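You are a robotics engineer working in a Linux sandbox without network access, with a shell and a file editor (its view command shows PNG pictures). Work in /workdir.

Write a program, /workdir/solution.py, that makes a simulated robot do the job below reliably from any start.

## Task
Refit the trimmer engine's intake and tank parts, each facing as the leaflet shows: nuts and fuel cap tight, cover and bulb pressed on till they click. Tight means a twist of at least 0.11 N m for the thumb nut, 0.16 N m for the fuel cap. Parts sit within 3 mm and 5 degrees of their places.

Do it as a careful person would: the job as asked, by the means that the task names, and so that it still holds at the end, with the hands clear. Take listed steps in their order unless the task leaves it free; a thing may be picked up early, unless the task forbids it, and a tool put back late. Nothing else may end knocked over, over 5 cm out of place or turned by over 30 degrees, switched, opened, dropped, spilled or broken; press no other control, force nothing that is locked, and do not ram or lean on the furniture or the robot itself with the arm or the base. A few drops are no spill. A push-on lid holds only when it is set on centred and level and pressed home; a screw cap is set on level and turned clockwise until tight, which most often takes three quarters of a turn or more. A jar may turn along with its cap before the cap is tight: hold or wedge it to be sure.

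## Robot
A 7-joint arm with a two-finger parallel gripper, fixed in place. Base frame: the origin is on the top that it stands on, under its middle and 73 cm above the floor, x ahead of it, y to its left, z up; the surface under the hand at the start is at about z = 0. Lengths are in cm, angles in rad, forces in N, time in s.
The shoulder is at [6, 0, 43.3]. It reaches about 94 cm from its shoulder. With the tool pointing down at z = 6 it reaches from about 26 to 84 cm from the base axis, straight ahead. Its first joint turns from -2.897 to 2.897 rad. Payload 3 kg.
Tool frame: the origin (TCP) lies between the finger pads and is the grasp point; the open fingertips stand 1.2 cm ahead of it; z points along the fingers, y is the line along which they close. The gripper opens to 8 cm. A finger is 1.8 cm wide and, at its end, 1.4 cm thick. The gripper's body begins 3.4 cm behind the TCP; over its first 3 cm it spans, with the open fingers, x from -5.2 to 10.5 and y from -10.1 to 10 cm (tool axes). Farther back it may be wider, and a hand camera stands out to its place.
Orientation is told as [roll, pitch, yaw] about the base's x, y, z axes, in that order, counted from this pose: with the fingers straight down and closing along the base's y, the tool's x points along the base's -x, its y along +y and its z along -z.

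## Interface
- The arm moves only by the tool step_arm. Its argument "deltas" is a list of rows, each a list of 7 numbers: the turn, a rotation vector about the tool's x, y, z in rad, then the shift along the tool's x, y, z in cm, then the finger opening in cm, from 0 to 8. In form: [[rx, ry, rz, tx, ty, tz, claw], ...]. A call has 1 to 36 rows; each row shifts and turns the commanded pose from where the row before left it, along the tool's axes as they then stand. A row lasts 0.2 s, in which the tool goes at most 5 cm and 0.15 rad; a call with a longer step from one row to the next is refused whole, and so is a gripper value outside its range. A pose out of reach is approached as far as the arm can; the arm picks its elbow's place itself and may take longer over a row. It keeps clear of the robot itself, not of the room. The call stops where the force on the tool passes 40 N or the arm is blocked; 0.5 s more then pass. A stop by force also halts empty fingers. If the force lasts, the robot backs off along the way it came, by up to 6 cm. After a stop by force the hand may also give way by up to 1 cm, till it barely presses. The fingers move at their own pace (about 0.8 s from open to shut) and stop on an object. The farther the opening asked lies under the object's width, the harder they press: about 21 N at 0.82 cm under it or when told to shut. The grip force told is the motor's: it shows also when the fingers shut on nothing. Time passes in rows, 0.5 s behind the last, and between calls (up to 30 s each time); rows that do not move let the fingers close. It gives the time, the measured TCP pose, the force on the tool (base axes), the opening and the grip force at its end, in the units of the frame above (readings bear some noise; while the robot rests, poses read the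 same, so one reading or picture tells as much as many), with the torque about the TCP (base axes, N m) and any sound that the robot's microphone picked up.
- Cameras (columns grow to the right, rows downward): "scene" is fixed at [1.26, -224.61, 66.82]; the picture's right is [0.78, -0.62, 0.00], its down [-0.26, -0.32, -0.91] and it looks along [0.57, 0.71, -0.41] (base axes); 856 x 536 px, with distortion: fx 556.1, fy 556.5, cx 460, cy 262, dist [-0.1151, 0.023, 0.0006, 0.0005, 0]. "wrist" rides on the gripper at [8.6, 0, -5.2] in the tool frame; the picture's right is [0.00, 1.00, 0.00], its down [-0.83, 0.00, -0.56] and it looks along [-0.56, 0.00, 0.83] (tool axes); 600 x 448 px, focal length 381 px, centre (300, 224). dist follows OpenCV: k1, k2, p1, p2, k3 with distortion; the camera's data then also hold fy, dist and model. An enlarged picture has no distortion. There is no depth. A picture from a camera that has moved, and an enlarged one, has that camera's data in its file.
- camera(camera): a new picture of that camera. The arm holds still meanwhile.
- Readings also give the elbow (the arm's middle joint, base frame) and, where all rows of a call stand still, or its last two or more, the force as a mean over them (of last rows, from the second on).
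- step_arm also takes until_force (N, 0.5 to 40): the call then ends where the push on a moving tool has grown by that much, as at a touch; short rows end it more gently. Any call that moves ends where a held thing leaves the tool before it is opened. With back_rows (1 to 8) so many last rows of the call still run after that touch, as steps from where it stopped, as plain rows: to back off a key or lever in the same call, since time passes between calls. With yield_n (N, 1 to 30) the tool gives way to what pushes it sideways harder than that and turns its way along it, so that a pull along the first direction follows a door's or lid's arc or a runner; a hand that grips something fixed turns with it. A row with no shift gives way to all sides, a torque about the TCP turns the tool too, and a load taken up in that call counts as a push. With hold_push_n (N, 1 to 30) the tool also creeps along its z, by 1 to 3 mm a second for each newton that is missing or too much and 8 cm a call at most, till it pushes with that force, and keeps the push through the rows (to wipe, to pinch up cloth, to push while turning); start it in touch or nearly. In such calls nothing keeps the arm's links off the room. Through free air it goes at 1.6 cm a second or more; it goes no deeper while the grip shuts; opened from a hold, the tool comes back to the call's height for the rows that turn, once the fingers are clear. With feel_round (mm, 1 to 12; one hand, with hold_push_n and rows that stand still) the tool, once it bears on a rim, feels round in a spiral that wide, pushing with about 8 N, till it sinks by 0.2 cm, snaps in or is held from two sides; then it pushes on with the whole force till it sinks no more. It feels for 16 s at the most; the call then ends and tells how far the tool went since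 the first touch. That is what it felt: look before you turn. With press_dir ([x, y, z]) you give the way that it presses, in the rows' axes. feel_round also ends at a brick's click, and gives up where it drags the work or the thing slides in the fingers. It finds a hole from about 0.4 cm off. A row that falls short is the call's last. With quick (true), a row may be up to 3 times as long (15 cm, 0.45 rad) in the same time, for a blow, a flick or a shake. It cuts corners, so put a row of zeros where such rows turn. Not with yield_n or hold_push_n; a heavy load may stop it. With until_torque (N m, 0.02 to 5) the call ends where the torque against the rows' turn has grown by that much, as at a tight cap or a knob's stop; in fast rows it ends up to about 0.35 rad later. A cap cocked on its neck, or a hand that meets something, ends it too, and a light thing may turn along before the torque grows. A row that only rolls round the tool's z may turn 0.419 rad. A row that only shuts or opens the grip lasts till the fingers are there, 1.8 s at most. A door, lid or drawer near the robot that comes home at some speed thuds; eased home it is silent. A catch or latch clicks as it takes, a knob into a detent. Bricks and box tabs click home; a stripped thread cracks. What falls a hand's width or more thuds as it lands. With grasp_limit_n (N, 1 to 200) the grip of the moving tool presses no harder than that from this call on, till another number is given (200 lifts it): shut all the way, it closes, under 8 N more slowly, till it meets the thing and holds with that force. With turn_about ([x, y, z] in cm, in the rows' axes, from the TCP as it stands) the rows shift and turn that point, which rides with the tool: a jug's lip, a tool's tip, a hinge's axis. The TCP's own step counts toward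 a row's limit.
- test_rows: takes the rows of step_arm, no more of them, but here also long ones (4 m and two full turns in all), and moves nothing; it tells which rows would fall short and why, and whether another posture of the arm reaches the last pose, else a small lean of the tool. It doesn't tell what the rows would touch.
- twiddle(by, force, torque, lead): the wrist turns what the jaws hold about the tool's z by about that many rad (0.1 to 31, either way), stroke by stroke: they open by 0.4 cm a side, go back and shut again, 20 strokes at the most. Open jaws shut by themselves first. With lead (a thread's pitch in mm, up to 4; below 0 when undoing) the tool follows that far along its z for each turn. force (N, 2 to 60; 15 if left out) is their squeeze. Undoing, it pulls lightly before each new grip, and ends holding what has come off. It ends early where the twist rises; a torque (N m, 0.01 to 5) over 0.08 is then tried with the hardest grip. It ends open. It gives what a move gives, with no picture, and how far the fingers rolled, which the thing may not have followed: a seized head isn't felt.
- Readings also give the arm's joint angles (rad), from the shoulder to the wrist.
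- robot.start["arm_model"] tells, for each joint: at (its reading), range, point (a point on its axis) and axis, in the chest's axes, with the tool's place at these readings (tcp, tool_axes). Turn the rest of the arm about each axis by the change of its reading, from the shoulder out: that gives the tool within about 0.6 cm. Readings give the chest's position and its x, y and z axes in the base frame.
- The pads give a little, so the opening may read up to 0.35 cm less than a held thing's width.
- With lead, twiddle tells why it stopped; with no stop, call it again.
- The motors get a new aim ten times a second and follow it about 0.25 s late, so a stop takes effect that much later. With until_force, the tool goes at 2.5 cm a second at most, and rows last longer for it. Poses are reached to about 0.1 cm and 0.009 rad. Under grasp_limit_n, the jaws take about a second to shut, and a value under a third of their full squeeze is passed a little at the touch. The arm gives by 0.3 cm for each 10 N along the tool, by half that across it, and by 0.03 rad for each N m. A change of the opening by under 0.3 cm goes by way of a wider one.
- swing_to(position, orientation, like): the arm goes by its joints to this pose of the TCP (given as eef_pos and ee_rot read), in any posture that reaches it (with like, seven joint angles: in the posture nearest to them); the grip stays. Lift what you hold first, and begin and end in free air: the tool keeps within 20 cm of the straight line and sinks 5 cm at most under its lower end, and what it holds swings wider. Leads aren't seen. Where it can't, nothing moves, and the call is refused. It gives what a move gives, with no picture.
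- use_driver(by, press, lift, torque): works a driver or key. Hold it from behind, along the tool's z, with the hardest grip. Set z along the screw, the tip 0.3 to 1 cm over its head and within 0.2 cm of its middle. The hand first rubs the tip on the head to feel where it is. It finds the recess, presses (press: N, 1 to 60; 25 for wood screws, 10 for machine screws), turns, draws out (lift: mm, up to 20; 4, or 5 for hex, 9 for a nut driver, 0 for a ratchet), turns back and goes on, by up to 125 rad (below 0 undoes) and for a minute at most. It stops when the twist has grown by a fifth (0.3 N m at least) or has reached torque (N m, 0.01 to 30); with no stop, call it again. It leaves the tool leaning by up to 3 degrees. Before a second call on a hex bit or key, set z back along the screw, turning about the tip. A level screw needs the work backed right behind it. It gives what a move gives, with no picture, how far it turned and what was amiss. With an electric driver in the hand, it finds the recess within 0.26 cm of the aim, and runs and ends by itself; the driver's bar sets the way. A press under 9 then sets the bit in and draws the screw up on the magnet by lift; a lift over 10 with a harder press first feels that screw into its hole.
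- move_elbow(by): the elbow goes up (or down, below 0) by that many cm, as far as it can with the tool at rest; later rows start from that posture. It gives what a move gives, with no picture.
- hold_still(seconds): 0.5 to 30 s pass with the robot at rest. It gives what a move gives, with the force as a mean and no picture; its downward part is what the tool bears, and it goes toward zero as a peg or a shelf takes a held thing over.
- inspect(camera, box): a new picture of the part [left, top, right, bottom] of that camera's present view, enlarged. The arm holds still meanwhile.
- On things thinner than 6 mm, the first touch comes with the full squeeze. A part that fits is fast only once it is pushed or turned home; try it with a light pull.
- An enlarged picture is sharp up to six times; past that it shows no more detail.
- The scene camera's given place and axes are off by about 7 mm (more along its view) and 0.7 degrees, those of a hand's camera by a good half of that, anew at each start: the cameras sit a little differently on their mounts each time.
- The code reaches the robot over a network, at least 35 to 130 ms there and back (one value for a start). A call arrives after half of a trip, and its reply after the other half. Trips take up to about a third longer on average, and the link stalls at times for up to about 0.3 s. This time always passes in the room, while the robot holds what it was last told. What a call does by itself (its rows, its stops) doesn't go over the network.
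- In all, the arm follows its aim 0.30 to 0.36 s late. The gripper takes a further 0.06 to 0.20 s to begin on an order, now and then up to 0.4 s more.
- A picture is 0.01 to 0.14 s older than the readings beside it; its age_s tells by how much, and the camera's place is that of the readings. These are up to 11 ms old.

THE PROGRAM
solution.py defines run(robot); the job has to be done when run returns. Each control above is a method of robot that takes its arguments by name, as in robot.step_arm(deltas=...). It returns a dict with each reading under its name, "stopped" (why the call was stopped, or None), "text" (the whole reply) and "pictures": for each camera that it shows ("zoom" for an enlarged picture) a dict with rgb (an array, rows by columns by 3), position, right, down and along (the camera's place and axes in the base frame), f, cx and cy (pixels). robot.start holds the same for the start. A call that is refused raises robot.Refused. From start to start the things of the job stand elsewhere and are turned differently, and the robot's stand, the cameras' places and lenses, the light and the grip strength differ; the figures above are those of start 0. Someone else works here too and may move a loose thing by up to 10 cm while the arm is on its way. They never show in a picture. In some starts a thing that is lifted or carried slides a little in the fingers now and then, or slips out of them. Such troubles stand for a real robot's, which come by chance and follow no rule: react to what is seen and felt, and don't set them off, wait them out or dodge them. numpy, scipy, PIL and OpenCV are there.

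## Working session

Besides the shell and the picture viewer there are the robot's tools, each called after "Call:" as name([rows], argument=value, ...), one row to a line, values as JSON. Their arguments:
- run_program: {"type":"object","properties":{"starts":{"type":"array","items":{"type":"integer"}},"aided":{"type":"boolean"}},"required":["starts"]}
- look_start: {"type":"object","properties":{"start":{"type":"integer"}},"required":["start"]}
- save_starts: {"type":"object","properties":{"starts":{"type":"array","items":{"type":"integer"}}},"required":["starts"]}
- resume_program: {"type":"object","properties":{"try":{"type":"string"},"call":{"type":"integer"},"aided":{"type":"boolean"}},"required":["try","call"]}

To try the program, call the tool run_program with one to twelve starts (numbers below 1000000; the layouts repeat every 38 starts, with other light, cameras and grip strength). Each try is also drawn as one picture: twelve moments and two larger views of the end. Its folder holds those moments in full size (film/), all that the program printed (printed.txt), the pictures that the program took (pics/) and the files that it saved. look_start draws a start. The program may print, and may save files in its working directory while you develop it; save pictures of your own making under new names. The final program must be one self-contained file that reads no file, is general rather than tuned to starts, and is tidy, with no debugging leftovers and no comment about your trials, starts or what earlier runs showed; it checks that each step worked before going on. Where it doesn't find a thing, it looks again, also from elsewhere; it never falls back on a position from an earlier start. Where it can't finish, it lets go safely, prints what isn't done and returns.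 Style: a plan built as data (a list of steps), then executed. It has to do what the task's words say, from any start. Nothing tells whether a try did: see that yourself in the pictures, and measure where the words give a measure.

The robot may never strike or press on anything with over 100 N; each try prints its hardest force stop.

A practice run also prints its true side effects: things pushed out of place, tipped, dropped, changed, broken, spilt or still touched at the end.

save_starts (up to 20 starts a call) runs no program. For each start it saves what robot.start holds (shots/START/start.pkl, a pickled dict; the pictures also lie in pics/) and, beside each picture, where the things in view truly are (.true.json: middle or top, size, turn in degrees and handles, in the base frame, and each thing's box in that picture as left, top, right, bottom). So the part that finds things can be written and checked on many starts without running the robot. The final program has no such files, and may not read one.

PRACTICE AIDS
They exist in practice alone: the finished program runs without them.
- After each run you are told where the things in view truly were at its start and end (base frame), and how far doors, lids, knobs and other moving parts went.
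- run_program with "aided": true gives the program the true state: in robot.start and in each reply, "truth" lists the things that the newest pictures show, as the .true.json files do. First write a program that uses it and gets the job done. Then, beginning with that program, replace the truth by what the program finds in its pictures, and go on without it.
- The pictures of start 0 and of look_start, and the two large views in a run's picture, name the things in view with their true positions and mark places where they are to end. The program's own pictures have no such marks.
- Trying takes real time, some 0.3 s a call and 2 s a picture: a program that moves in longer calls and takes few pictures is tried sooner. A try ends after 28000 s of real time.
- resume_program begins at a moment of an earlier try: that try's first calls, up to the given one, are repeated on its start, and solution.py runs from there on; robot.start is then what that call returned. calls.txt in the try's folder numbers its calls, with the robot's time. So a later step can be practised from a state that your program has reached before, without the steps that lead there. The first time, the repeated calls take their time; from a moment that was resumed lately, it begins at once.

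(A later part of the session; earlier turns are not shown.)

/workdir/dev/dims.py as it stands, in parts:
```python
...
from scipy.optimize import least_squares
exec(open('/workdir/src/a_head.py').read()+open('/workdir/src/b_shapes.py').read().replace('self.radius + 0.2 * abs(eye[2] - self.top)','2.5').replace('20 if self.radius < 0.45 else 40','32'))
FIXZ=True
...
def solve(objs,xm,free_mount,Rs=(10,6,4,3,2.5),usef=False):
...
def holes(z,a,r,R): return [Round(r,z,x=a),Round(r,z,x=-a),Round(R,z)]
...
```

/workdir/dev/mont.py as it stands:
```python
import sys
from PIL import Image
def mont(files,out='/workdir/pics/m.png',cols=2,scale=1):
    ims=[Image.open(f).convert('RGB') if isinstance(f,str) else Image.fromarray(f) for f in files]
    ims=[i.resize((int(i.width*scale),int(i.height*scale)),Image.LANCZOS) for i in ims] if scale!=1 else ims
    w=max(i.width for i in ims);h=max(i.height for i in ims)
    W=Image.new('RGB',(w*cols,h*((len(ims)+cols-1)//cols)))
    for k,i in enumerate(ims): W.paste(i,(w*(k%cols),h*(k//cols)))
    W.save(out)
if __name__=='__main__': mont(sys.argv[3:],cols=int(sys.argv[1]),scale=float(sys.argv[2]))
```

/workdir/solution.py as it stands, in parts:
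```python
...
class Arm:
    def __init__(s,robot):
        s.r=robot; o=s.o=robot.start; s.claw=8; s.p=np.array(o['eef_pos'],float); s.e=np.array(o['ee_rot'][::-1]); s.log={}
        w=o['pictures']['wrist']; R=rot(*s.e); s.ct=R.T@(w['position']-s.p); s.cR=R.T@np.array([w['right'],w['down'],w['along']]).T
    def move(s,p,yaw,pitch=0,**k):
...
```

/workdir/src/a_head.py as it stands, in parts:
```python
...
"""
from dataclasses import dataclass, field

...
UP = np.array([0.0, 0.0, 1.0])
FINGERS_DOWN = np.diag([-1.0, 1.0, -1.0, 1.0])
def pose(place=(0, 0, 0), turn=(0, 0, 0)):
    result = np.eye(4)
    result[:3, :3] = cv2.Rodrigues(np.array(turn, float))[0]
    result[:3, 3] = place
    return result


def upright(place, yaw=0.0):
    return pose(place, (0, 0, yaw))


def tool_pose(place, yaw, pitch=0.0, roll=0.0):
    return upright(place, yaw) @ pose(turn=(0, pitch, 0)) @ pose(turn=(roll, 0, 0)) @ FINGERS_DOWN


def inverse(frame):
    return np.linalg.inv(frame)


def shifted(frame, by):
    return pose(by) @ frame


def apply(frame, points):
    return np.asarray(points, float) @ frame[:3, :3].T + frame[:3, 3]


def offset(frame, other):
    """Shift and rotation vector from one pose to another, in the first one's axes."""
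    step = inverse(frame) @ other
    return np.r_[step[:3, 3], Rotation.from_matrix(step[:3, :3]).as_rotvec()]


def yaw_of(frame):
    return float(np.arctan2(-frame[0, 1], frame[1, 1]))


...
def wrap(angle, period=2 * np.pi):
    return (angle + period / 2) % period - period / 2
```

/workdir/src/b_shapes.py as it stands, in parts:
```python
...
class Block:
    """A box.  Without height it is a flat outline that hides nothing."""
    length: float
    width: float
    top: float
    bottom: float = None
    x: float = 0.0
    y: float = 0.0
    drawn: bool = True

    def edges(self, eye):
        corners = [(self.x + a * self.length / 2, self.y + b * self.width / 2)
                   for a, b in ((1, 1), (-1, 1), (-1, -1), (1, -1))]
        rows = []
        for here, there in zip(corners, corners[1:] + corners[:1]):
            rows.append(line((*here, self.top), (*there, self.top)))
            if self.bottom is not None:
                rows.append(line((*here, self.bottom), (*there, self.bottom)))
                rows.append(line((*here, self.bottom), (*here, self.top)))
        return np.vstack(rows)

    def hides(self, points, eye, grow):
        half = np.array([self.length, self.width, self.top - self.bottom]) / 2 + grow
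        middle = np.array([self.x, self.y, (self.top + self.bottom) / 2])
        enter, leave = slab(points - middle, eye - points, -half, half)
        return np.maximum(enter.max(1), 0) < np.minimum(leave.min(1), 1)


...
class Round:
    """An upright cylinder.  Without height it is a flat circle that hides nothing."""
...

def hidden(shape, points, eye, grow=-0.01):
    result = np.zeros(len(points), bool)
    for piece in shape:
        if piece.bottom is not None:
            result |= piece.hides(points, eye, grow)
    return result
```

View /workdir/pics/m.png

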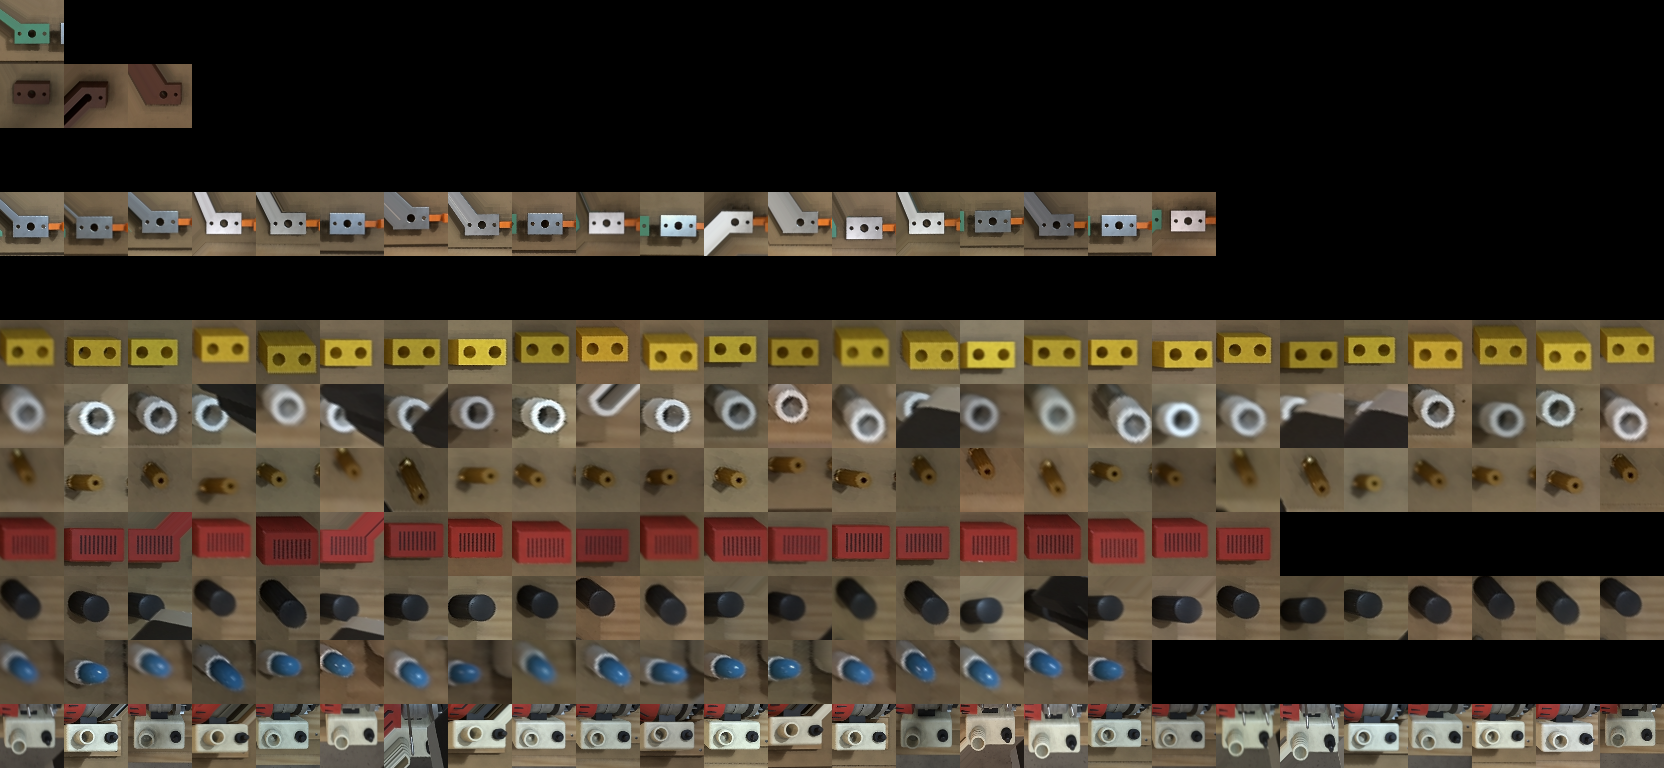

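```bash
cd /workdir; cat > src/c_parts.py <<'E'
# ---------------------------------------------------------------- the kit

@dataclass(eq=False)
class Part:
    """A part in its own frame: origin in the middle of its underside, x along its stud holes."""
    name: str
    shape: list
    marks: list             # (colour, points that show it)
    height: float
    radius: float           # of a circle round all of it
    period: float           # the turn after which it looks the same again; 0 if it is round
    width: float = 0.0      # between the pads
    tips: float = 0.0       # height of the fingertips over its underside
    across: float = 0.0     # yaw of the hand against it
    rests: tuple = (0.0,)   # heights over the work board at which it may lie


def bores(level):
    return [Round(0.32, level, x=2.0), Round(0.32, level, x=-2.0), Round(0.65, level)]


def dots(xs, ys, level):
    return np.array([(x, y, level) for x in xs for y in ys], float)


def ring(radius, level, x=0.0, y=0.0, count=10):
    angles = np.linspace(0, 2 * np.pi, count, endpoint=False)
    return np.c_[x + radius * np.cos(angles), y + radius * np.sin(angles), np.full(count, level)]


def border(x, y, level):
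    return np.vstack([dots((-x, -x / 3, x / 3, x), (-y, y), level), dots((-x, x), (-y / 2, y / 2), level)])


HALF, WHOLE = np.pi, 2 * np.pi
RIBS = 1.8

GASKET = Part("intake gasket", [Block(5.6, 3.2, 0.15, 0), *bores(0.15)],
              [("green", border(2.4, 1.2, 0.15))],
              0.15, 3.3, HALF, width=3.2, tips=-0.55, rests=(RIBS, 0.0))
SPACER = Part("spacer block", [Block(5.58, 3.18, 1.6, 0), *bores(1.6)],
              [("maroon", border(2.4, 1.2, 1.6))],
              1.6, 3.3, HALF, width=3.2, tips=0.35)
CARBURETTOR = Part("carburettor", [Block(5.38, 3.18, 2.8, 0), Block(3.37, 3.88, 2.57, 0.23), *bores(2.8)],
                   [("steel", border(2.3, 1.2, 2.8)), ("brass", dots((-0.85, 0.85), (-2.5, -2.8), 1.4))],
                   2.8, 3.3, WHOLE, width=5.4, tips=1.0, across=np.pi / 2)
CHOKE = Part("choke plate",
             [Block(5.6, 3.38, 0.48, 0), Block(2.2, 0.97, 0.45, 0.05, x=3.9), Block(0.65, 1.35, 1.45, 0.05, x=5.27),
              *bores(0.48)],
             [("steel", border(2.4, 1.3, 0.48)), ("orange", dots((3.5, 4.3, 5.1), (0,), 0.48))],
             0.48, 5.7, WHOLE, width=3.4, tips=-0.35, rests=(RIBS, 0.0))
AIR_BOX = Part("air box", [Block(8.77, 5.37, 0.8, 0), Block(8.2, 4.78, 1.38), Block(7.82, 4.42, 1.38), *bores(0.8)],
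               [("black", border(3.9, 2.2, 0.8)), ("black", dots((-3, -1, 1, 3), (-1, 1), 0.8))],
               1.4, 5.2, HALF, width=5.4, tips=0.12)
NUT = Part("thumb nut", [Round(0.75, 1.8, 0), Round(0.28, 1.8)],
           [("brass", ring(0.5, 1.8))],
           1.8, 0.8, 0.0, width=1.5, tips=0.85)
FILTER = Part("air filter", [Block(7.48, 4.08, 2.0, 0), Round(0.98, 2.0, x=2.0), Round(0.98, 2.0, x=-2.0)],
              [("yellow", border(3.3, 1.6, 2.0))],
              2.0, 4.3, HALF, width=4.1, tips=0.85)
COVER = Part("filter cover",
             [Block(8.74, 5.34, 2.6, 0), Block(8.3, 4.9, 2.82),
              *[Block(0.285, 3.0, 2.84, x=0.675 * slot) for slot in range(-4, 5)]],
             [("red", border(3.8, 2.1, 2.8))],
             2.8, 5.2, HALF, width=5.4, tips=0.9)
STRAINER = Part("fuel strainer", [Round(1.52, 2.5, 1.7), Round(1.1, 1.7, 0), Round(1.0, 2.5)],
                [("white", ring(1.26, 2.5))],
                2.5, 1.6, 0.0, width=3.05, tips=1.5)
BULB = Part("primer bulb", [Round(1.19, 1.15, 0), Dome(0.98, 2.7, 1.15)],
            [("blue", ring(0.6, 2.0))],
            2.7, 1.2, 0.0, width=2.35, tips=0.15)
CAP = Part("fuel cap", [Round(2.13, 2.67, 0)],
           [("black", ring(1.7, 2.7)), ("black", ring(0.8, 2.7))],
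           2.9, 2.2, 0.0, width=4.25, tips=0.9)

# The engine's frame: origin in the intake port, x towards the drive shaft, y away from the tank.
STUD_TIP = 6.8
NECK = (-2.8, -14.3)
PRIMER = (3.6, -14.3)
BOARD = -9.8

INTAKE = [Block(5.58, 3.18, 0), Round(0.66, 0), Round(0.228, 6.7, 0, x=2.0), Round(0.228, 6.7, 0, x=-2.0)]
TANK = [Round(1.6, 0.22, None, *NECK), Round(1.24, 0.22, None, *NECK),
        Round(1.19, -0.98, -1.56, *PRIMER), Round(0.57, -0.18, -0.98, *PRIMER)]
ENGINE = Part("trimmer engine", INTAKE + TANK,
              [("black", ring(0.7, -1.0, *PRIMER)), ("cream", ring(1.75, -1.5, *PRIMER)),
               ("cream", dots((-4.6, -1.0, 1.0), (-16.4, -12.2), -1.5)),
               ("red", dots((-3.6, -6.8), (-7.8, -6.8, -5.8), -0.5)), ("steel", dots((-1.2, 1.2), (-1.1, 1.1), 0))],
              0.0, 18.0, WHOLE)


def fingers(gap):
    """What the fingers hide, in the tool's frame."""
    return [piece for side in (1, -1)
            for piece in (Block(2.1, 1.7, 1.35, -1.1, y=side * (gap / 2 + 0.75)),
                          Block(2.4, 2.2, -0.9, -3.4, y=side * (gap / 2 + 1.6)))]


E
python3 - <<'E'
s=open('src/b_shapes.py').read()
s=s.replace('''def hidden(''','''class Dome(Round):
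    """A cylinder that ends in a half ball; only its outline is drawn."""

    def edges(self, eye):
        middle = np.array([self.x, self.y, self.top - self.radius])
        sight = (eye - middle) / np.linalg.norm(eye - middle)
        side = np.cross(UP + (1e-6, 0, 0), sight)
        side /= np.linalg.norm(side)
        angles = np.linspace(0, np.pi, 24)[:, None]
        outward = np.cos(angles) * side + np.sin(angles) * np.cross(sight, side)
        return np.vstack([np.c_[middle + self.radius * outward, np.cross(sight, outward)],
                          Round(self.radius, self.bottom, None, self.x, self.y).edges(eye)])

    def hides(self, points, eye, grow):
        middle = np.array([self.x, self.y, self.top - self.radius])
        rays = (eye - points) / np.linalg.norm(eye - points, axis=1, keepdims=True)
        ball = np.linalg.norm(np.cross(middle - points, rays), axis=1) < self.radius - 0.03
        return ball | Round(self.radius, middle[2], self.bottom, self.x, self.y).hides(points, eye, grow)


def hidden(''').replace("    drawn: bool = True\n","")
open('src/b_shapes.py','w').write(s)
E
cp src/d_view.py dev/d_view_old.py
cat > src/d_view.py <<'E'
# ---------------------------------------------------------------- pictures

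STEP = 0.5          # pixels between the samples taken across an edge
CLEAR_EDGE = 4.0    # contrast per pixel from which on an edge counts in full
DIRECTIONS = 12


class Lens:
    """What has to be put right in the hand camera's told pose."""

    def __init__(self):
        self.shift, self.turn = np.zeros(3), np.eye(3)   # against the tool's readings, in base axes
        self.nominal = np.eye(4)                         # the told camera in the tool's frame
        self.mount = np.eye(4)                           # the true camera in the told one's frame

    def steadied(self, told):
        result = shifted(told, -self.shift)
        result[:3, :3] = self.turn.T @ told[:3, :3]
        return result

    def compare(self, pairs):
        """Learn how told camera poses follow from tool readings."""
        first = pairs[0][0][:3, :3].T @ pairs[0][1][:3, :3]
        rows = np.vstack([np.c_[tool[:3, :3], np.eye(3)] for tool, _ in pairs] + [0.3 * np.eye(6)[3:]])
        gaps = [np.c_[told[:3, 3] - tool[:3, 3],
                      Rotation.from_matrix(told[:3, :3] @ (tool[:3, :3] @ first).T).as_rotvec()]
                for tool, told in pairs]
        shifts, turns = np.linalg.lstsq(rows, np.vstack(gaps + [np.zeros((3, 2))]), rcond=None)[0].T
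        self.nominal = pose(shifts[:3], turns[:3])
        self.nominal[:3, :3] = self.nominal[:3, :3] @ first
        self.shift, self.turn = shifts[3:], pose(turn=turns[3:])[:3, :3]


class View:
    """A picture of the hand camera, taken with the fingers at some gap."""

    def __init__(self, picture, lens, gap):
        self.rgb = np.ascontiguousarray(picture["rgb"][..., :3]).astype(np.float32)
        self.tones = 16 * np.sqrt(cv2.GaussianBlur(self.rgb, (0, 0), 0.9) + 6)
        self.told = pose(picture["position"])
        axes = np.column_stack([picture[name] for name in ("right", "down", "along")])
        self.told[:3, :3] = Rotation.from_matrix(axes).as_matrix()
        self.lens, self.gap = lens, gap
        self.focal = float(picture["f"])
        self.centre = np.array([picture["cx"], picture["cy"]]) - 0.5
        self.size = np.array(self.rgb.shape[1::-1])

    @property
    def camera(self):
        return self.lens.steadied(self.told) @ self.lens.mount

    @property
    def tool(self):
        return self.lens.steadied(self.told) @ inverse(self.lens.nominal)

    def pixels(self, points):
        local = apply(inverse(self.camera), points)
        return self.focal * local[..., :2] / np.maximum(local[..., 2:], 1e-2) + self.centre

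    def on_level(self, pixels, height):
        """The points at a height that these pixels show."""
        pixels = np.atleast_2d(pixels)
        rays = np.c_[(pixels - self.centre) / self.focal, np.ones(len(pixels))] @ self.camera[:3, :3].T
        eye = self.camera[:3, 3]
        return eye + rays * (height - eye[2]) / np.minimum(rays[:, 2:], -1e-3)

    def scale(self, point):
        """Pixels to the cm at a point."""
        return self.focal / max(apply(inverse(self.camera), point)[2], 5.0)

    def shows(self, points, margin=3):
        pixels, to_tool = self.pixels(points), inverse(self.tool)
        inside = ((pixels > margin) & (pixels < self.size - 1 - margin)).all(1)
        return inside & ~hidden(fingers(self.gap), apply(to_tool, points), apply(to_tool, self.camera[:3, 3]))

    def outline(self, shape, frame):
        """The shape's edge points that this picture shows, and points a little farther along each edge."""
        eye = apply(inverse(frame), self.camera[:3, 3])
        edges = np.vstack([piece.edges(eye) for piece in shape])
        edges = edges[~hidden(shape, edges[:, :3], eye) & self.shows(apply(frame, edges[:, :3]))]
        return apply(frame, edges[:, :3]), apply(frame, edges[:, :3] + 0.01 * edges[:, 3:])

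    @cached_property
    def edge_maps(self):
        """For each direction, how clearly an edge runs that way at each pixel (0 to 1)."""
        right, down = (cv2.Sobel(self.tones, -1, *order) / 8 for order in ((1, 0), (0, 1)))
        rr, rd, dd = (right * right).sum(2), (right * down).sum(2), (down * down).sum(2)
        maps = []
        for angle in np.arange(DIRECTIONS) * np.pi / DIRECTIONS:
            cos, sin = float(np.cos(angle)), float(np.sin(angle))
            along = np.maximum(cos * cos * rr + 2 * cos * sin * rd + sin * sin * dd, 0)
            rise = np.maximum(np.sqrt(np.maximum(rr + dd - along, 0)) - 2 * np.sqrt(along) - 0.7, 0)
            maps.append(rise / (rise + CLEAR_EDGE))
        return maps


def sample(image, pixels):
    pixels = pixels.astype(np.float32)
    return cv2.remap(image, pixels[..., 0], pixels[..., 1], cv2.INTER_LINEAR, borderMode=cv2.BORDER_REPLICATE)


class Trace:
    """A shape's visible edge points, each matched to the likeliest edge within some cm of it."""

    def __init__(self, view, shape, frame, tolerance):
        self.points, ahead = view.outline(shape, frame)
        self.pulls, self.misses, self.weights = np.zeros((0, 3)), np.zeros(0), np.zeros(0)
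        if not len(self.points):
            return
        scale = view.scale(self.points.mean(0))
        spread = max(tolerance * scale, 1.0)
        pixels = view.pixels(self.points)
        along = view.pixels(ahead) - pixels
        along /= np.linalg.norm(along, axis=1, keepdims=True) + 1e-12
        across = np.c_[-along[:, 1], along[:, 0]]
        reach = int((3 * spread + 3) / STEP)
        steps = STEP * np.arange(-reach, reach + 1)
        lines = pixels[:, None] + steps[:, None] * across[:, None]
        before, on, after = (sample(view.tones, lines + side * along[:, None]) for side in (-1.5, 0, 1.5))
        mean = (before + on + after) / 3
        rise = np.linalg.norm(mean[:, 2:] - mean[:, :-2], axis=2) / (2 * STEP)
        askew = np.linalg.norm(after - before, axis=2)[:, 1:-1] / 3
        contrast = cv2.GaussianBlur(np.maximum(rise - askew, 0), (5, 1), 1.0)
        misses, strength = self.peaks(contrast, steps[2:-2], spread)
        self.misses, self.weights = misses / scale, strength / (1 + (misses / spread) ** 2) ** 2
        local = apply(inverse(view.camera), self.points)
        pulls = view.focal / local[:, 2:] * np.c_[across, -(across * local[:, :2]).sum(1) / local[:, 2]]
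        self.pulls = pulls @ view.camera[:3, :3].T / scale

    @staticmethod
    def peaks(contrast, away, spread):
        left, here, right = contrast[:, :-2], contrast[:, 1:-1], contrast[:, 2:]
        tops = (here >= left) & (here > right) & (here > 0.35 * cv2.dilate(here, np.ones((1, 21))))
        merit = tops * here / (here + 2 * CLEAR_EDGE) / (1 + (away / (2 * spread)) ** 2)
        best = np.arange(len(here)), merit.argmax(1)
        left, here, right = left[best], here[best], right[best]
        between = np.clip((right - left) / np.maximum(4 * here - 2 * left - 2 * right, 1e-6), -1, 1)
        return away[best[1]] + STEP * between, np.clip((here - 1) / (CLEAR_EDGE - 1), 0, 1) * (merit[best] > 0)

    def slopes(self, pivot):
        """How the edge points move across their edges as the shape shifts and turns in a frame."""
        pulls = self.pulls @ pivot[:3, :3]
        return np.c_[pulls, np.cross(apply(inverse(pivot), self.points), pulls)]


def support(view, shape, frame):
    """The share of a shape's edges that the picture bears out."""
    weights = Trace(view, shape, frame, 0.05).weights
    return float(weights.sum() / max(len(weights), 30))


def sweep(view, shape, frame, ranges, pivot=None, grain=0.1):
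    """The best pose on a grid of shifts and turns about a pivot."""
    pivot = frame if pivot is None else pivot
    points, ahead = (apply(inverse(pivot), some) for some in view.outline(shape, frame))
    if len(points) < 10:
        return frame
    points, ahead = points[::len(points) // 200 + 1], ahead[::len(points) // 200 + 1]
    steps = np.repeat([grain, grain / np.linalg.norm(points, axis=1).mean()], 3)
    axes = [step * np.arange(-round(span / step), round(span / step) + 1) for span, step in zip(ranges, steps)]
    shifts, turns = np.array(list(product(*axes[:3]))), list(product(*axes[3:]))
    slack = max(grain * view.scale(apply(pivot, points.mean(0))), 1.0)
    patch = np.ones((2 * int(slack / 2) + 1,) * 2)
    maps = np.array([np.pad(cv2.GaussianBlur(cv2.dilate(one, patch), (0, 0), slack / 2.5), 1)
                     for one in view.edge_maps])
    best, result = -1.0, frame
    for turn in turns:
        turned = pivot @ pose(turn=turn)
        along = view.pixels(apply(turned, ahead)) - view.pixels(apply(turned, points))
        direction = np.rint(np.arctan2(along[:, 1], along[:, 0]) * DIRECTIONS / np.pi).astype(int) % DIRECTIONS
        pixels = view.pixels(apply(turned, points) + (shifts @ pivot[:3, :3].T)[:, None])
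        pixels = np.clip(np.rint(pixels) + 1, 0, view.size + 1).astype(int)
        scores = maps[direction, pixels[..., 1], pixels[..., 0]].mean(1)
        if scores.max() > best:
            best, result = scores.max(), pivot @ pose(shifts[scores.argmax()], turn) @ inverse(pivot) @ frame
    return result


def refine(views, shape, frame, spreads, pivot=None):
    """Fit a pose to the edges; `spreads` tells how far it may be off along and about the pivot's axes."""
    pivot = frame if pivot is None else pivot
    own, change = inverse(pivot) @ frame, np.zeros(6)
    stiffness = np.diag((0.06 / np.maximum(spreads, 1e-5)) ** 2)
    for tolerance in (0.12, 0.09, 0.06, 0.045, 0.035, 0.03, 0.03):
        moved = pivot @ pose(change[:3], change[3:])
        normal, pull = stiffness.copy(), -stiffness @ change
        for view in views:
            trace = Trace(view, shape, moved @ own, tolerance)
            slopes = trace.slopes(moved)
            normal += slopes.T @ (slopes * trace.weights[:, None])
            pull += slopes.T @ (trace.weights * trace.misses)
        change += np.linalg.solve(normal, pull)
    return pivot @ pose(change[:3], change[3:]) @ own


def calibrate(views, lens, shape, frame, tolerances):
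    """Fit the camera's mount and the pose of a level thing together."""
    stiffness = np.diag((0.12 / np.array([0.3, 0.3, 0.5, 0.007, 0.007, 0.007, 9, 9, 9, 1])) ** 2)
    for tolerance in tolerances:
        normal, pull = stiffness.copy(), -stiffness @ np.r_[offset(np.eye(4), lens.mount), np.zeros(4)]
        for view in views:
            trace = Trace(view, shape, frame, tolerance)
            slopes = np.c_[-trace.slopes(view.camera), trace.slopes(frame)[:, [0, 1, 2, 5]]]
            normal += slopes.T @ (slopes * trace.weights[:, None])
            pull += slopes.T @ (trace.weights * trace.misses)
        change = np.linalg.solve(normal, pull)
        lens.mount = lens.mount @ pose(change[:3], change[3:6])
        frame = frame @ upright(change[6:9], change[9])
    return frame


E
sed -i 's/^from dataclasses import dataclass, field/from dataclasses import dataclass\nfrom functools import cached_property\nfrom itertools import product/' src/a_head.py
cat > src/f_arm.py <<'E'
# ---------------------------------------------------------------- the arm

SHOULDER = np.array([6.0, 0.0, 43.3])
ROLL_MIDDLE, ROLL_RANGE = 0.785, 2.6    # the hand's yaw against the arm's heading


class Trouble(Exception):
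    """A step did not go as planned."""


def heading(place):
    return float(np.arctan2(place[1] - SHOULDER[1], place[0] - SHOULDER[0]))


def roll_of(tool):
    """How far the wrist is rolled from the middle of its range."""
    return wrap(yaw_of(tool) - heading(tool[:3, 3]) - ROLL_MIDDLE)


def stretch(tool):
    """The distance from the shoulder to the wrist."""
    flange = tool[:3, 3] - 20.7 * tool[:3, 2] - SHOULDER
    along = flange @ tool[:3, 2]
    return float(np.hypot(along, np.linalg.norm(flange - along * tool[:3, 2]) - 8.8))


def comfortable(tool):
    return 25.0 < stretch(tool) < 70.3 and abs(roll_of(tool)) < ROLL_RANGE


def between(start, end, pace):
    """Poses along a straight line, at most `pace` cm apart, turning the way the wrist allows."""
    yaws = [heading(tool[:3, 3]) + ROLL_MIDDLE + roll_of(tool) for tool in (start, end)]
    first, last = (np.r_[tool[:3, 3], yaw, offset(upright(tool[:3, 3], yaw), tool @ FINGERS_DOWN)[3:]]
                   for tool, yaw in zip((start, end), yaws))
    way = last - first
    count = int(max(np.linalg.norm(way[:3]) / pace, (abs(way[3]) + np.linalg.norm(way[4:])) / 0.14)) + 1
    stations = (first + way * (step + 1) / count for step in range(count))
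    return [upright(at[:3], at[3]) @ pose(turn=at[4:]) @ FINGERS_DOWN for at in stations]


class Arm:
    def __init__(self, robot):
        self.robot, self.opening = robot, 8.0
        self.note(robot.start)

    def note(self, reply):
        self.reply = reply
        self.tool = pose(reply["eef_pos"], Rotation.from_euler("xyz", reply["ee_rot"]).as_rotvec()) @ FINGERS_DOWN
        self.gap = float(reply["finger_gap"])
        return reply

    @property
    def place(self):
        return self.tool[:3, 3]

    def rows(self, targets, pace):
        rows, here = [], self.tool
        for target in targets:
            for there in between(here, target, pace):
                step, here = offset(here, there), there
                rows.append([*map(float, step[3:]), *map(float, step[:3]), self.opening])
        return rows

    def still(self, count):
        return [[0.0] * 6 + [self.opening] for _ in range(count)]

    def send(self, rows, **options):
        """Run rows; tells why they were stopped, or None."""
        for first in range(0, len(rows), 36):
            reply = self.note(self.robot.step_arm(deltas=rows[first:first + 36], **options))
            if reply["stopped"]:
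                return reply["stopped"]
            if "out of reach" in reply["text"]:
                return "out of reach"
        return None

    def go(self, *targets, pace=3.5, rest=3, **options):
        return self.send(self.rows(targets, pace) + self.still(rest), **options)

    def settle(self, target, within=0.05, point=(0, 0, 1), **options):
        """Nudge the tool until a point that rides with it reads right."""
        for attempt in range(7):
            error = offset(self.tool, target)
            miss = apply(target, point) - apply(self.tool, point)
            if np.linalg.norm(miss * (1, 1, 0.5)) < within * (1 + 0.1 * attempt) and np.abs(error[3:]).max() < 0.012:
                break
            error *= 1.0 if np.linalg.norm(miss) > 0.2 else 0.7
            if self.go(self.tool @ pose(error[:3], error[3:]), pace=0.5, rest=2, **options):
                break

    def grip(self, opening, **options):
        self.opening = float(np.clip(opening, 0, 8))
        return self.send(self.still(3), **options)

    def reaches(self, *targets):
        rows, here = [], self.tool
        for target in targets:
            stations = between(here, target, 3.5)
            for there in stations[5::6] + stations[-1:]:
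                step, here = offset(here, there), there
                rows.append([*map(float, step[3:]), *map(float, step[:3]), self.opening])
        return "every row is in reach" in self.robot.test_rows(deltas=rows[:36])["text"]


class Eyes:
    def __init__(self, robot, arm):
        self.robot, self.arm, self.lens = robot, arm, Lens()
        self.pairs = []
        self.first = self.wide()
        self.lens.compare(self.pairs)

    def view(self, picture):
        view = View(picture, self.lens, self.arm.gap)
        self.pairs.append((self.arm.tool, view.told))
        return view

    def wide(self):
        return self.view(self.robot.camera(camera="wrist")["pictures"]["wrist"])

    def close(self, points, margin):
        """An enlarged picture that holds these points and so many cm round them."""
        local = apply(inverse(self.arm.tool @ self.lens.nominal @ self.lens.mount), points)
        scales = self.first.focal / np.maximum(local[:, 2:], 3.0)
        size = self.first.size
        low = np.clip(((local[:, :2] - margin) * scales).min(0) + self.first.centre, 0, size)
        high = np.clip(((local[:, :2] + margin) * scales).max(0) + self.first.centre, 0, size)
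        half = size / 2 * np.clip(max(((high - low) / size).max(), scales.mean() / 60), 1 / 6, 0.98)
        middle = np.clip((low + high) / 2, half, size - half)
        box = [int(round(value)) for value in (*(middle - half), *(middle + half))]
        return self.view(self.robot.inspect(camera="wrist", box=box)["pictures"]["zoom"])

    def study(self, shape, frame, margin=1.0):
        eye = apply(inverse(frame), (self.arm.tool @ self.lens.nominal)[:3, 3])
        return self.close(apply(frame, np.vstack([piece.edges(eye)[:, :3] for piece in shape])), margin)

    def aimed(self, point, distance, yaw, pitch):
        """The tool's pose from which the camera looks at a point."""
        camera = tool_pose((0, 0, 0), yaw, pitch) @ self.lens.nominal
        return tool_pose(point - distance * camera[:3, 2] - camera[:3, 3], yaw, pitch)


E
cat > dev/exp_common.py <<'E'
import pickle
np.set_printoptions(suppress=True,precision=3,linewidth=170)
LOG=open('log.txt','w')
def log(*a): print(*a,file=LOG,flush=True)
_n=[0]
def draw(tag,view,shape,frame):
    im=(255*(view.rgb/255)**.8).astype(np.uint8)
    for u in view.pixels(view.outline(shape,frame)[0]): cv2.circle(im,tuple((u*16).astype(int)),12,(255,0,255),-1,cv2.LINE_AA,4)
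    cv2.putText(im,tag,(4,16),0,.55,(255,255,0),1,cv2.LINE_AA); _n[0]+=1; cv2.imwrite(f'd{_n[0]:03d}_{tag.split()[0]}.jpg',im[...,::-1])
_note=Arm.note
SKIP=('time','eef_pos','ee_rot','force','ft_torque','finger_gap','gripper_force','joint angles','elbow','chest','joints allow','mean force')
def note(self,r):
    log('    .',r['time'],r['eef_pos'],r['ee_rot'],'F',r.get('mean force',r['force']),'T',r['ft_torque'],'g',r['finger_gap'],r['gripper_force'],'q3',r['joint angles'][2],[l for l in r['text'].split('\n') if not l.startswith(SKIP)] or '')
    return _note(self,r)
Arm.note=note
E
cat > dev/exp1.py <<'E'
TRUE={GASKET:(38,-15,3),SPACER:(37.47,0.01,1.2),CARBURETTOR:(28.96,-7.78,1.2),CHOKE:(43.19,-9.84,3),AIR_BOX:(25.45,4.25,1.2)}
def travel(arm,t,z=24):
    a=shifted(arm.tool,UP*max(z-arm.place[2],0)); b=shifted(t,UP*max(z-t[2,3],0)); return arm.go(a,b,t)
def run(robot):
    arm=Arm(robot); eyes=Eyes(robot,arm); E=upright((46.15,20.3,11),np.pi/4)
    views=[]
    mid=apply(E,(0,-7,0))
    for y,p,d in ((-1.5,0.55,30),(-1.5,0,26),(0,0,26),(0.8,0.55,30),(1.57,-0.15,26),(2.7,0,26)):
        t=eyes.aimed(mid,d,np.pi/4+y,p); log(stretch(t),roll_of(t),arm.reaches(t)); travel(arm,t)
        views+=[eyes.study(INTAKE,E,1.2),eyes.study(TANK,E,1.2)]
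    for y in (2.7,1.57,0):
        travel(arm,tool_pose(apply(E,(0,0,10)),np.pi/4+y),21); views.append(eyes.study(INTAKE,E))
    for y in (0,1.57):
        travel(arm,tool_pose(apply(E,(0,-14.3,6)),np.pi/4+y),21); views.append(eyes.study(TANK,E))
    eyes.lens.compare(eyes.pairs)
    E=calibrate(views,eyes.lens,ENGINE.shape,E,(.4,.3,.3,.2,.2,.1,.1,.06,.06,.04,.04,.03,.03,.03))
    log('E',E[:3,3],np.degrees(yaw_of(E)),offset(np.eye(4),eyes.lens.mount).tolist(),[round(support(v,ENGINE.shape,E),2) for v in views])
    for v in views: draw('cal',v,ENGINE.shape,E)
    pickle.dump((E,eyes.lens.__dict__),open('cal.pkl','wb'))
    z=0
    for part,p in TRUE.items():
        F=upright(p,np.pi/4); pitch=0.3 if part is AIR_BOX else 0
        def grasp(F): return tool_pose(F[:3,3]+UP*(part.tips+1.2*np.cos(pitch)+0.9*abs(np.sin(pitch))),yaw_of(F)+part.across,pitch)
        arm.opening=part.width+1.6
        travel(arm,shifted(grasp(F),UP*5))
        v=eyes.study(part.shape,F); F=refine([v],part.shape,sweep(v,part.shape,F,(.5,.5,0,0,0,.1)),(.3,.3,.1,0,0,.1)); draw('lie',v,part.shape,F)
        log(part.name,F[:3,3],np.degrees(yaw_of(F)),support(v,part.shape,F),stretch(grasp(F)))
        arm.go(shifted(grasp(F),UP*1),pace=1); arm.go(grasp(F),pace=.2,until_force=5); arm.settle(grasp(F),.08,until_force=5); arm.grip(0)
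        H=inverse(arm.tool)@F
        def inhand(H):
            v=eyes.study(part.shape,arm.tool@H); P=v.tool
            G=refine([v],part.shape,sweep(v,part.shape,P@H,(.5,.1,.5,0,.25,0),P),(.3,.1,.3,.02,.1,.02),P); draw('hand',v,part.shape,G)
            H2=inverse(P)@G; log('inhand',H2[:3,3],offset(H,H2),support(v,part.shape,G),'tool-read',offset(arm.tool,P)); return H2
        arm.go(shifted(arm.tool,UP*4),pace=1); H=inhand(H)
        S=E@pose((0,0,z)); at=lambda h:E@pose((0,0,h))@inverse(H)
        travel(arm,at(8.3)); H=inhand(H)
        arm.go(at(7.1),pace=.4); arm.settle(at(7.1),.04); H=inhand(H)
        st=arm.go(shifted(arm.tool,-UP*.9),pace=.07,until_force=3)
        if st: log('FAIL'); inhand(H); return
        low=max(z-.1,6.8-3.1-H[2,3])
        st=arm.go(shifted(arm.tool,-UP*(6.2-low)),pace=.15,until_force=5); inhand(H)
        log('release at',((arm.tool@H)[2,3]-S[2,3]))
        arm.grip(part.width+1.2); arm.go(shifted(arm.tool,UP*(20.5-arm.place[2])),pace=1.5); arm.grip(8)
        v=eyes.study(part.shape,S,2); G=refine([v],part.shape,sweep(v,part.shape,S,(0,0,2,0,0,0)),(.05,.05,.3,.03,.03,.03)); draw('seat',v,part.shape,G)
        log('seated',offset(S,G),support(v,part.shape,G)); z+=part.height
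E
cat src/[a-f]_*.py dev/exp_common.py dev/exp1.py > solution.py; python3 -c "
import os;os.chdir('/tmp');exec(open('/workdir/solution.py').read())"
```

```text
(no output)
```

Call:
run_program(starts=[8], aided=true)

```text
start 8: the program ran to its end; ended at 72 s after 52 calls; force stops 0; side effects: engine gasket is still touched; picture: runs/007_start8/film.png
truly, at the start (base frame, cm): intake gasket middle [38.0, -15.0, 3.1], turned 45.0 degrees; spacer block middle [37.5, 0.0, 2.0], turned 45.0 degrees; carburettor middle [29.2, -7.9, 2.6], turned 45.0 degrees; choke plate middle [44.2, -8.8, 3.8], turned 45.0 degrees; air box middle [25.5, 4.2, 1.9], turned 45.0 degrees; air filter middle [68.9, 30.8, 2.2], turned 45.0 degrees; fuel strainer middle [83.4, 30.4, 2.5], turned 45.0 degrees; thumb nut middle [73.2, 20.2, 2.1], turned 45.0 degrees; thumb nut middle [77.4, 24.4, 2.1], turned 45.0 degrees; filter cover middle [61.5, 38.9, 2.6], turned 45.0 degrees; fuel cap middle [77.8, 38.2, 2.7], turned 45.0 degrees; primer bulb middle [71.1, 44.9, 2.6], turned 45.0 degrees; trimmer engine middle [50.4, 16.8, 9.5], turned 45.0 degrees; brown work board middle [50.9, 15.6, 1.5], turned 45.0 degrees; leaflet middle [32.0, 40.4, 13.3], turned 39.0 degrees
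truly, at the end (base frame, cm): intake gasket middle [46.3, 20.3, 17.9], turned 45.0 degrees; spacer block middle [37.5, 0.0, 2.0], turned 45.0 degrees; carburettor middle [29.2, -7.9, 2.6], turned 45.0 degrees; choke plate middle [44.2, -8.8, 3.8], turned 45.0 degrees; air box middle [25.5, 4.2, 1.9], turned 45.0 degrees; air filter middle [68.9, 30.8, 2.2], turned 45.0 degrees; fuel strainer middle [83.4, 30.4, 2.5], turned 45.0 degrees; thumb nut middle [73.2, 20.2, 2.1], turned 45.0 degrees; thumb nut middle [77.4, 24.4, 2.1], turned 45.0 degrees; filter cover middle [61.5, 38.9, 2.6], turned 45.0 degrees; fuel cap middle [77.8, 38.2, 2.7], turned 45.0 degrees; primer bulb middle [71.1, 44.9, 2.6], turned 45.0 degrees; trimmer engine middle [50.4, 16.8, 9.5], turned 45.0 degrees; brown work board middle [50.9, 15.6, 1.5], turned 45.0 degrees; leaflet middle [32.0, 40.4, 13.3], turned 39.0 degrees
```

```bash
cd /workdir; cd $(ls -d runs/* | tail -1); grep -v "^    \..* $" log.txt | cut -c1-260
```

```text
48.874115876653654 -1.7712395850092597 True
36.58036024916519 -1.9432802091504562 True
33.86544081189951 -0.26854865481944445 True
45.95717883602568 0.406544644251964 True
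44.991048847742675 1.3883811062923979 True
45.03652626243747 2.3731262796937136 True
E [46.165 20.303 10.999] 45.087033147910496 [-0.13213049651376643, 0.05995943275530255, -0.3118759071929368, -0.00034917591224429233, 0.004461966674419703, -0.0038647409055522003] [0.84, 0.8, 0.72, 0.7, 0.82, 0.72, 0.82, 0.75, 0.85, 0.75, 0.77, 0.73, 0.83, 0.7
intake gasket [ 38.092 -14.947   2.955] 45.155929835206855 0.8894481907932561 32.68740170968497
inhand [-0.078 -0.003  0.615] [ 0.029  0.049  0.019  0.002 -0.002 -0.   ] 0.8489383421193318 tool-read [-0.007 -0.001 -0.001  0.    -0.    -0.001]
inhand [ 0.014 -0.004  0.585] [-0.092  0.     0.031  0.005 -0.013  0.   ] 0.7765828014624546 tool-read [ 0.009  0.013 -0.019  0.001  0.    -0.001]
inhand [-0.077 -0.002  0.62 ] [ 0.09   0.001 -0.036  0.002  0.008  0.   ] 0.7363686562712423 tool-read [-0.012 -0.003 -0.002 -0.     0.    -0.   ]
    . 71.5 [46.3, 20.32, 18.34] [-0.012, 0.021, 0.785] F [0.1, 0.7, 0.3] T [0.01, -0.02, -0.02] g 3.12 32.0 q3 0.155 ["stopped in row 9: the force on the tool changed by as much as was asked; the commanded pose now lies on the row's line, as far along as the t
FAIL
inhand [-0.075 -0.004  0.617] [-0.002 -0.001  0.003  0.002  0.002  0.   ] 0.7577092521757921 tool-read [-0.008 -0.037 -0.007  0.    -0.001 -0.   ]
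```

```bash
cd /workdir; cd $(ls -d runs/* | tail -1); tail -26 log.txt | cut -c1-400; python3 ../../dev/mont.py 3 1 d015* d018* d019* d020* d021* d022*
```

```text
45.03652626243747 2.3731262796937136 True
    . 23.1 [56.97, 16.92, 27.38] [0.007, -0.007, -2.801] F [-0.08, 0.14, 0.11] T [0.01, -0.01, -0.04] g 8.0 0.1 q3 0.223 
    . 25.8 [46.03, 20.34, 21.16] [0.0, -0.001, -2.792] F [-0.11, 0.01, -0.25] T [-0.01, 0.0, -0.03] g 8.0 0.1 q3 0.283 
    . 29.4 [46.12, 20.44, 20.75] [-0.003, 0.0, 2.36] F [-0.03, -0.1, -0.01] T [-0.01, 0.02, 0.02] g 8.0 0.1 q3 0.161 
    . 33.6 [46.17, 20.29, 20.98] [-0.004, -0.002, 0.782] F [-0.01, -0.09, 0.03] T [-0.01, 0.02, 0.03] g 8.0 0.0 q3 -0.003 
    . 36.6 [56.08, 10.2, 16.78] [0.003, 0.002, 0.785] F [-0.06, 0.07, -0.06] T [0.03, -0.03, 0.0] g 8.0 0.2 q3 -0.115 
    . 41.2 [56.33, 10.15, 17.21] [-0.002, -0.002, 2.354] F [0.22, -0.22, -0.1] T [-0.03, -0.02, 0.0] g 8.0 0.1 q3 0.087 
E [46.165 20.303 10.999] 45.087033147910496 [-0.13213049651376643, 0.05995943275530255, -0.3118759071929368, -0.00034917591224429233, 0.004461966674419703, -0.0038647409055522003] [0.84, 0.8, 0.72, 0.7, 0.82, 0.72, 0.82, 0.75, 0.85, 0.75, 0.77, 0.73, 0.83, 0.79, 0.75, 0.67, 0.77]
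    . 47.5 [38.06, -15.09, 8.69] [-0.002, -0.003, 0.785] F [0.52, -0.06, -0.25] T [-0.01, 0.01, -0.02] g 4.8 0.1 q3 0.049 
intake gasket [ 38.092 -14.947   2.955] 45.155929835206855 0.8894481907932561 32.68740170968497
    . 50.0 [37.94, -14.82, 4.48] [0.007, 0.0, 0.786] F [0.07, -0.06, 0.13] T [0.05, -0.01, -0.03] g 4.8 0.3 q3 0.073 
    . 52.4 [38.19, -15.12, 3.68] [-0.002, -0.003, 0.794] F [0.06, -0.1, 0.04] T [-0.03, -0.03, -0.01] g 4.8 0.1 q3 0.075 
    . 53.7 [38.02, -14.93, 3.59] [-0.005, 0.005, 0.785] F [0.16, -0.17, -0.01] T [-0.02, 0.0, -0.02] g 4.8 0.1 q3 0.066 
    . 55.3 [38.02, -14.94, 3.59] [-0.005, 0.005, 0.785] F [-0.29, 0.21, 0.4] T [-0.02, -0.01, 0.01] g 3.12 32.1 q3 0.066 
    . 57.6 [38.26, -14.78, 7.54] [-0.005, 0.005, 0.785] F [-0.08, 0.0, 0.27] T [-0.02, 0.0, 0.01] g 3.12 31.9 q3 0.038 
inhand [-0.078 -0.003  0.615] [ 0.029  0.049  0.019  0.002 -0.002 -0.   ] 0.8489383421193318 tool-read [-0.007 -0.001 -0.001  0.    -0.    -0.001]
    . 62.7 [46.02, 20.19, 20.06] [-0.005, 0.005, 0.785] F [0.25, 0.36, -0.08] T [0.0, 0.02, 0.02] g 3.12 31.4 q3 0.178 
inhand [ 0.014 -0.004  0.585] [-0.092  0.     0.031  0.005 -0.013  0.   ] 0.7765828014624546 tool-read [ 0.009  0.013 -0.019  0.001  0.    -0.001]
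    . 65.0 [46.08, 20.29, 18.54] [-0.012, 0.021, 0.785] F [0.29, -0.07, 0.04] T [-0.01, 0.0, -0.01] g 3.12 31.3 q3 0.157 
    . 66.4 [46.07, 20.29, 18.65] [-0.012, 0.021, 0.785] F [0.15, -0.15, 0.19] T [0.01, 0.0, 0.03] g 3.12 32.6 q3 0.159 
    . 67.7 [46.1, 20.36, 18.69] [-0.012, 0.021, 0.776] F [-0.07, -0.02, -0.19] T [-0.04, 0.0, -0.01] g 3.12 32.3 q3 0.157 
    . 69.1 [46.19, 20.32, 18.69] [-0.012, 0.021, 0.785] F [0.01, -0.13, 0.27] T [-0.01, -0.02, -0.03] g 3.12 32.4 q3 0.159 
inhand [-0.077 -0.002  0.62 ] [ 0.09   0.001 -0.036  0.002  0.008  0.   ] 0.7363686562712423 tool-read [-0.012 -0.003 -0.002 -0.     0.    -0.   ]
    . 71.5 [46.3, 20.32, 18.34] [-0.012, 0.021, 0.785] F [0.1, 0.7, 0.3] T [0.01, -0.02, -0.02] g 3.12 32.0 q3 0.155 ["stopped in row 9: the force on the tool changed by as much as was asked; the commanded pose now lies on the row's line, as far along as the tool got"]
FAIL
inhand [-0.075 -0.004  0.617] [-0.002 -0.001  0.003  0.002  0.002  0.   ] 0.7577092521757921 tool-read [-0.008 -0.037 -0.007  0.    -0.001 -0.   ]
```

View /workdir/pics/m.png

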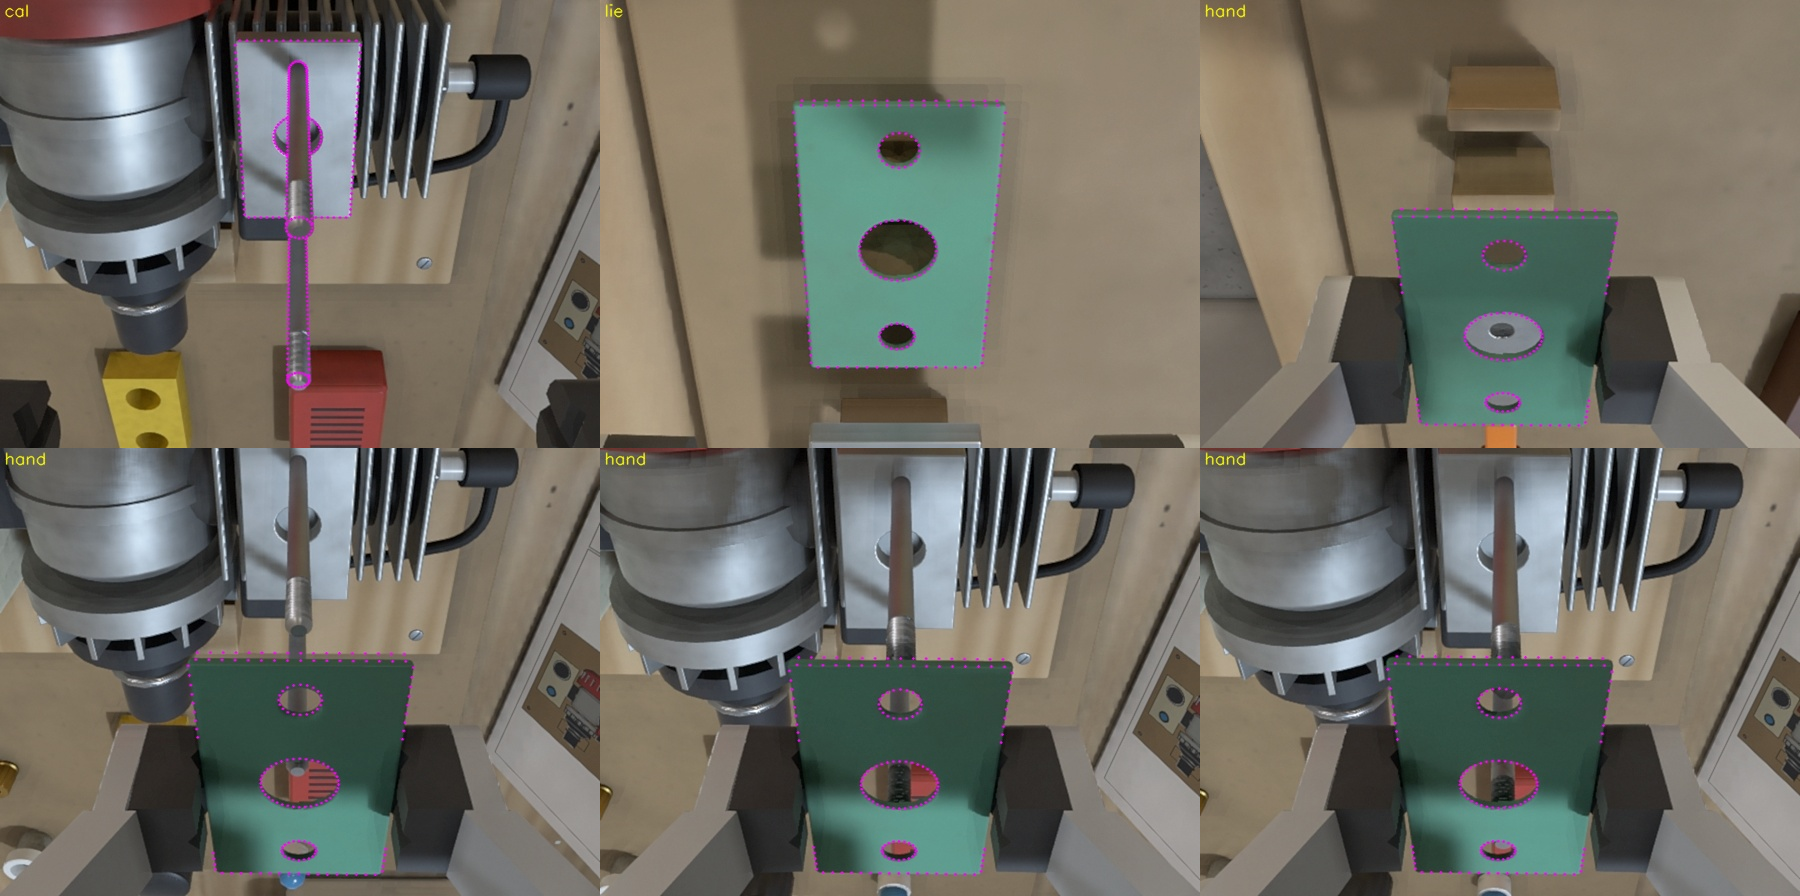

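```bash
cd /workdir; cat > dev/exp2.py <<'E'
Arm.note=_note
def run(robot):
    arm=Arm(robot); cmd=[arm.tool.copy()]
    def go(*ts,pace=3.5,rest=2):
        real=arm.tool; arm.tool=cmd[0]; rows=arm.rows(ts,pace); arm.send(rows+arm.still(rest)); cmd[0]=ts[-1]
        return err()
    def err(): return '[%3d %3d %3d|%3d %3d %3d]'%tuple(np.rint(np.r_[(arm.place-cmd[0][:3,3])*100,offset(cmd[0],arm.tool)[3:]*1000]))
    T=tool_pose((46.15,20.3,24),np.pi/4); S=lambda *d:shifted(T,d)
    log('arrive',go(S(0,0,2)))
    for i in range(2): arm.note(robot.hold_still(seconds=4)); log('hold',err())
    log('A',*[go(S(0,0,2-.1*i),rest=0) for i in range(1,13)])
    for d in ((0,0,.6),(.4,.4,.6),(-.4,.4,.6),(.4,-.4,.6)):
        for pace in (.1,.4):
            out=[]
            for k in range(4): go(S(*d),pace=.5); out.append(go(T,pace=pace))
            log('B',d,pace,*out)
    rng=np.random.default_rng(0)
    for amp,n in ((.25,12),(.15,12),(.3,24)):
        out=[]
        for k in range(5):
            go(S(*rng.normal(0,1,3)))
            out.append(go(*[S(amp*(1-i/n)*np.cos(i*np.pi/2),amp*(1-i/n)*np.sin(i*np.pi/2),0) for i in range(n)],T))
        log('C',amp,n,*out, 'then down',go(S(0,0,-.3),pace=.07),go(S(0,0,-.6),pace=.07))
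    log('Dy',*[go(S(0,.03*i,-.6),rest=0) for i in list(range(1,10))+list(range(8,-3,-1))])
    log('Dx',*[go(S(.03*i,-.06,-.6),rest=0) for i in list(range(1,10))+list(range(8,-3,-1))])
E
cat src/[a-f]_*.py dev/exp_common.py dev/exp2.py > solution.py
```

```text
(no output)
```

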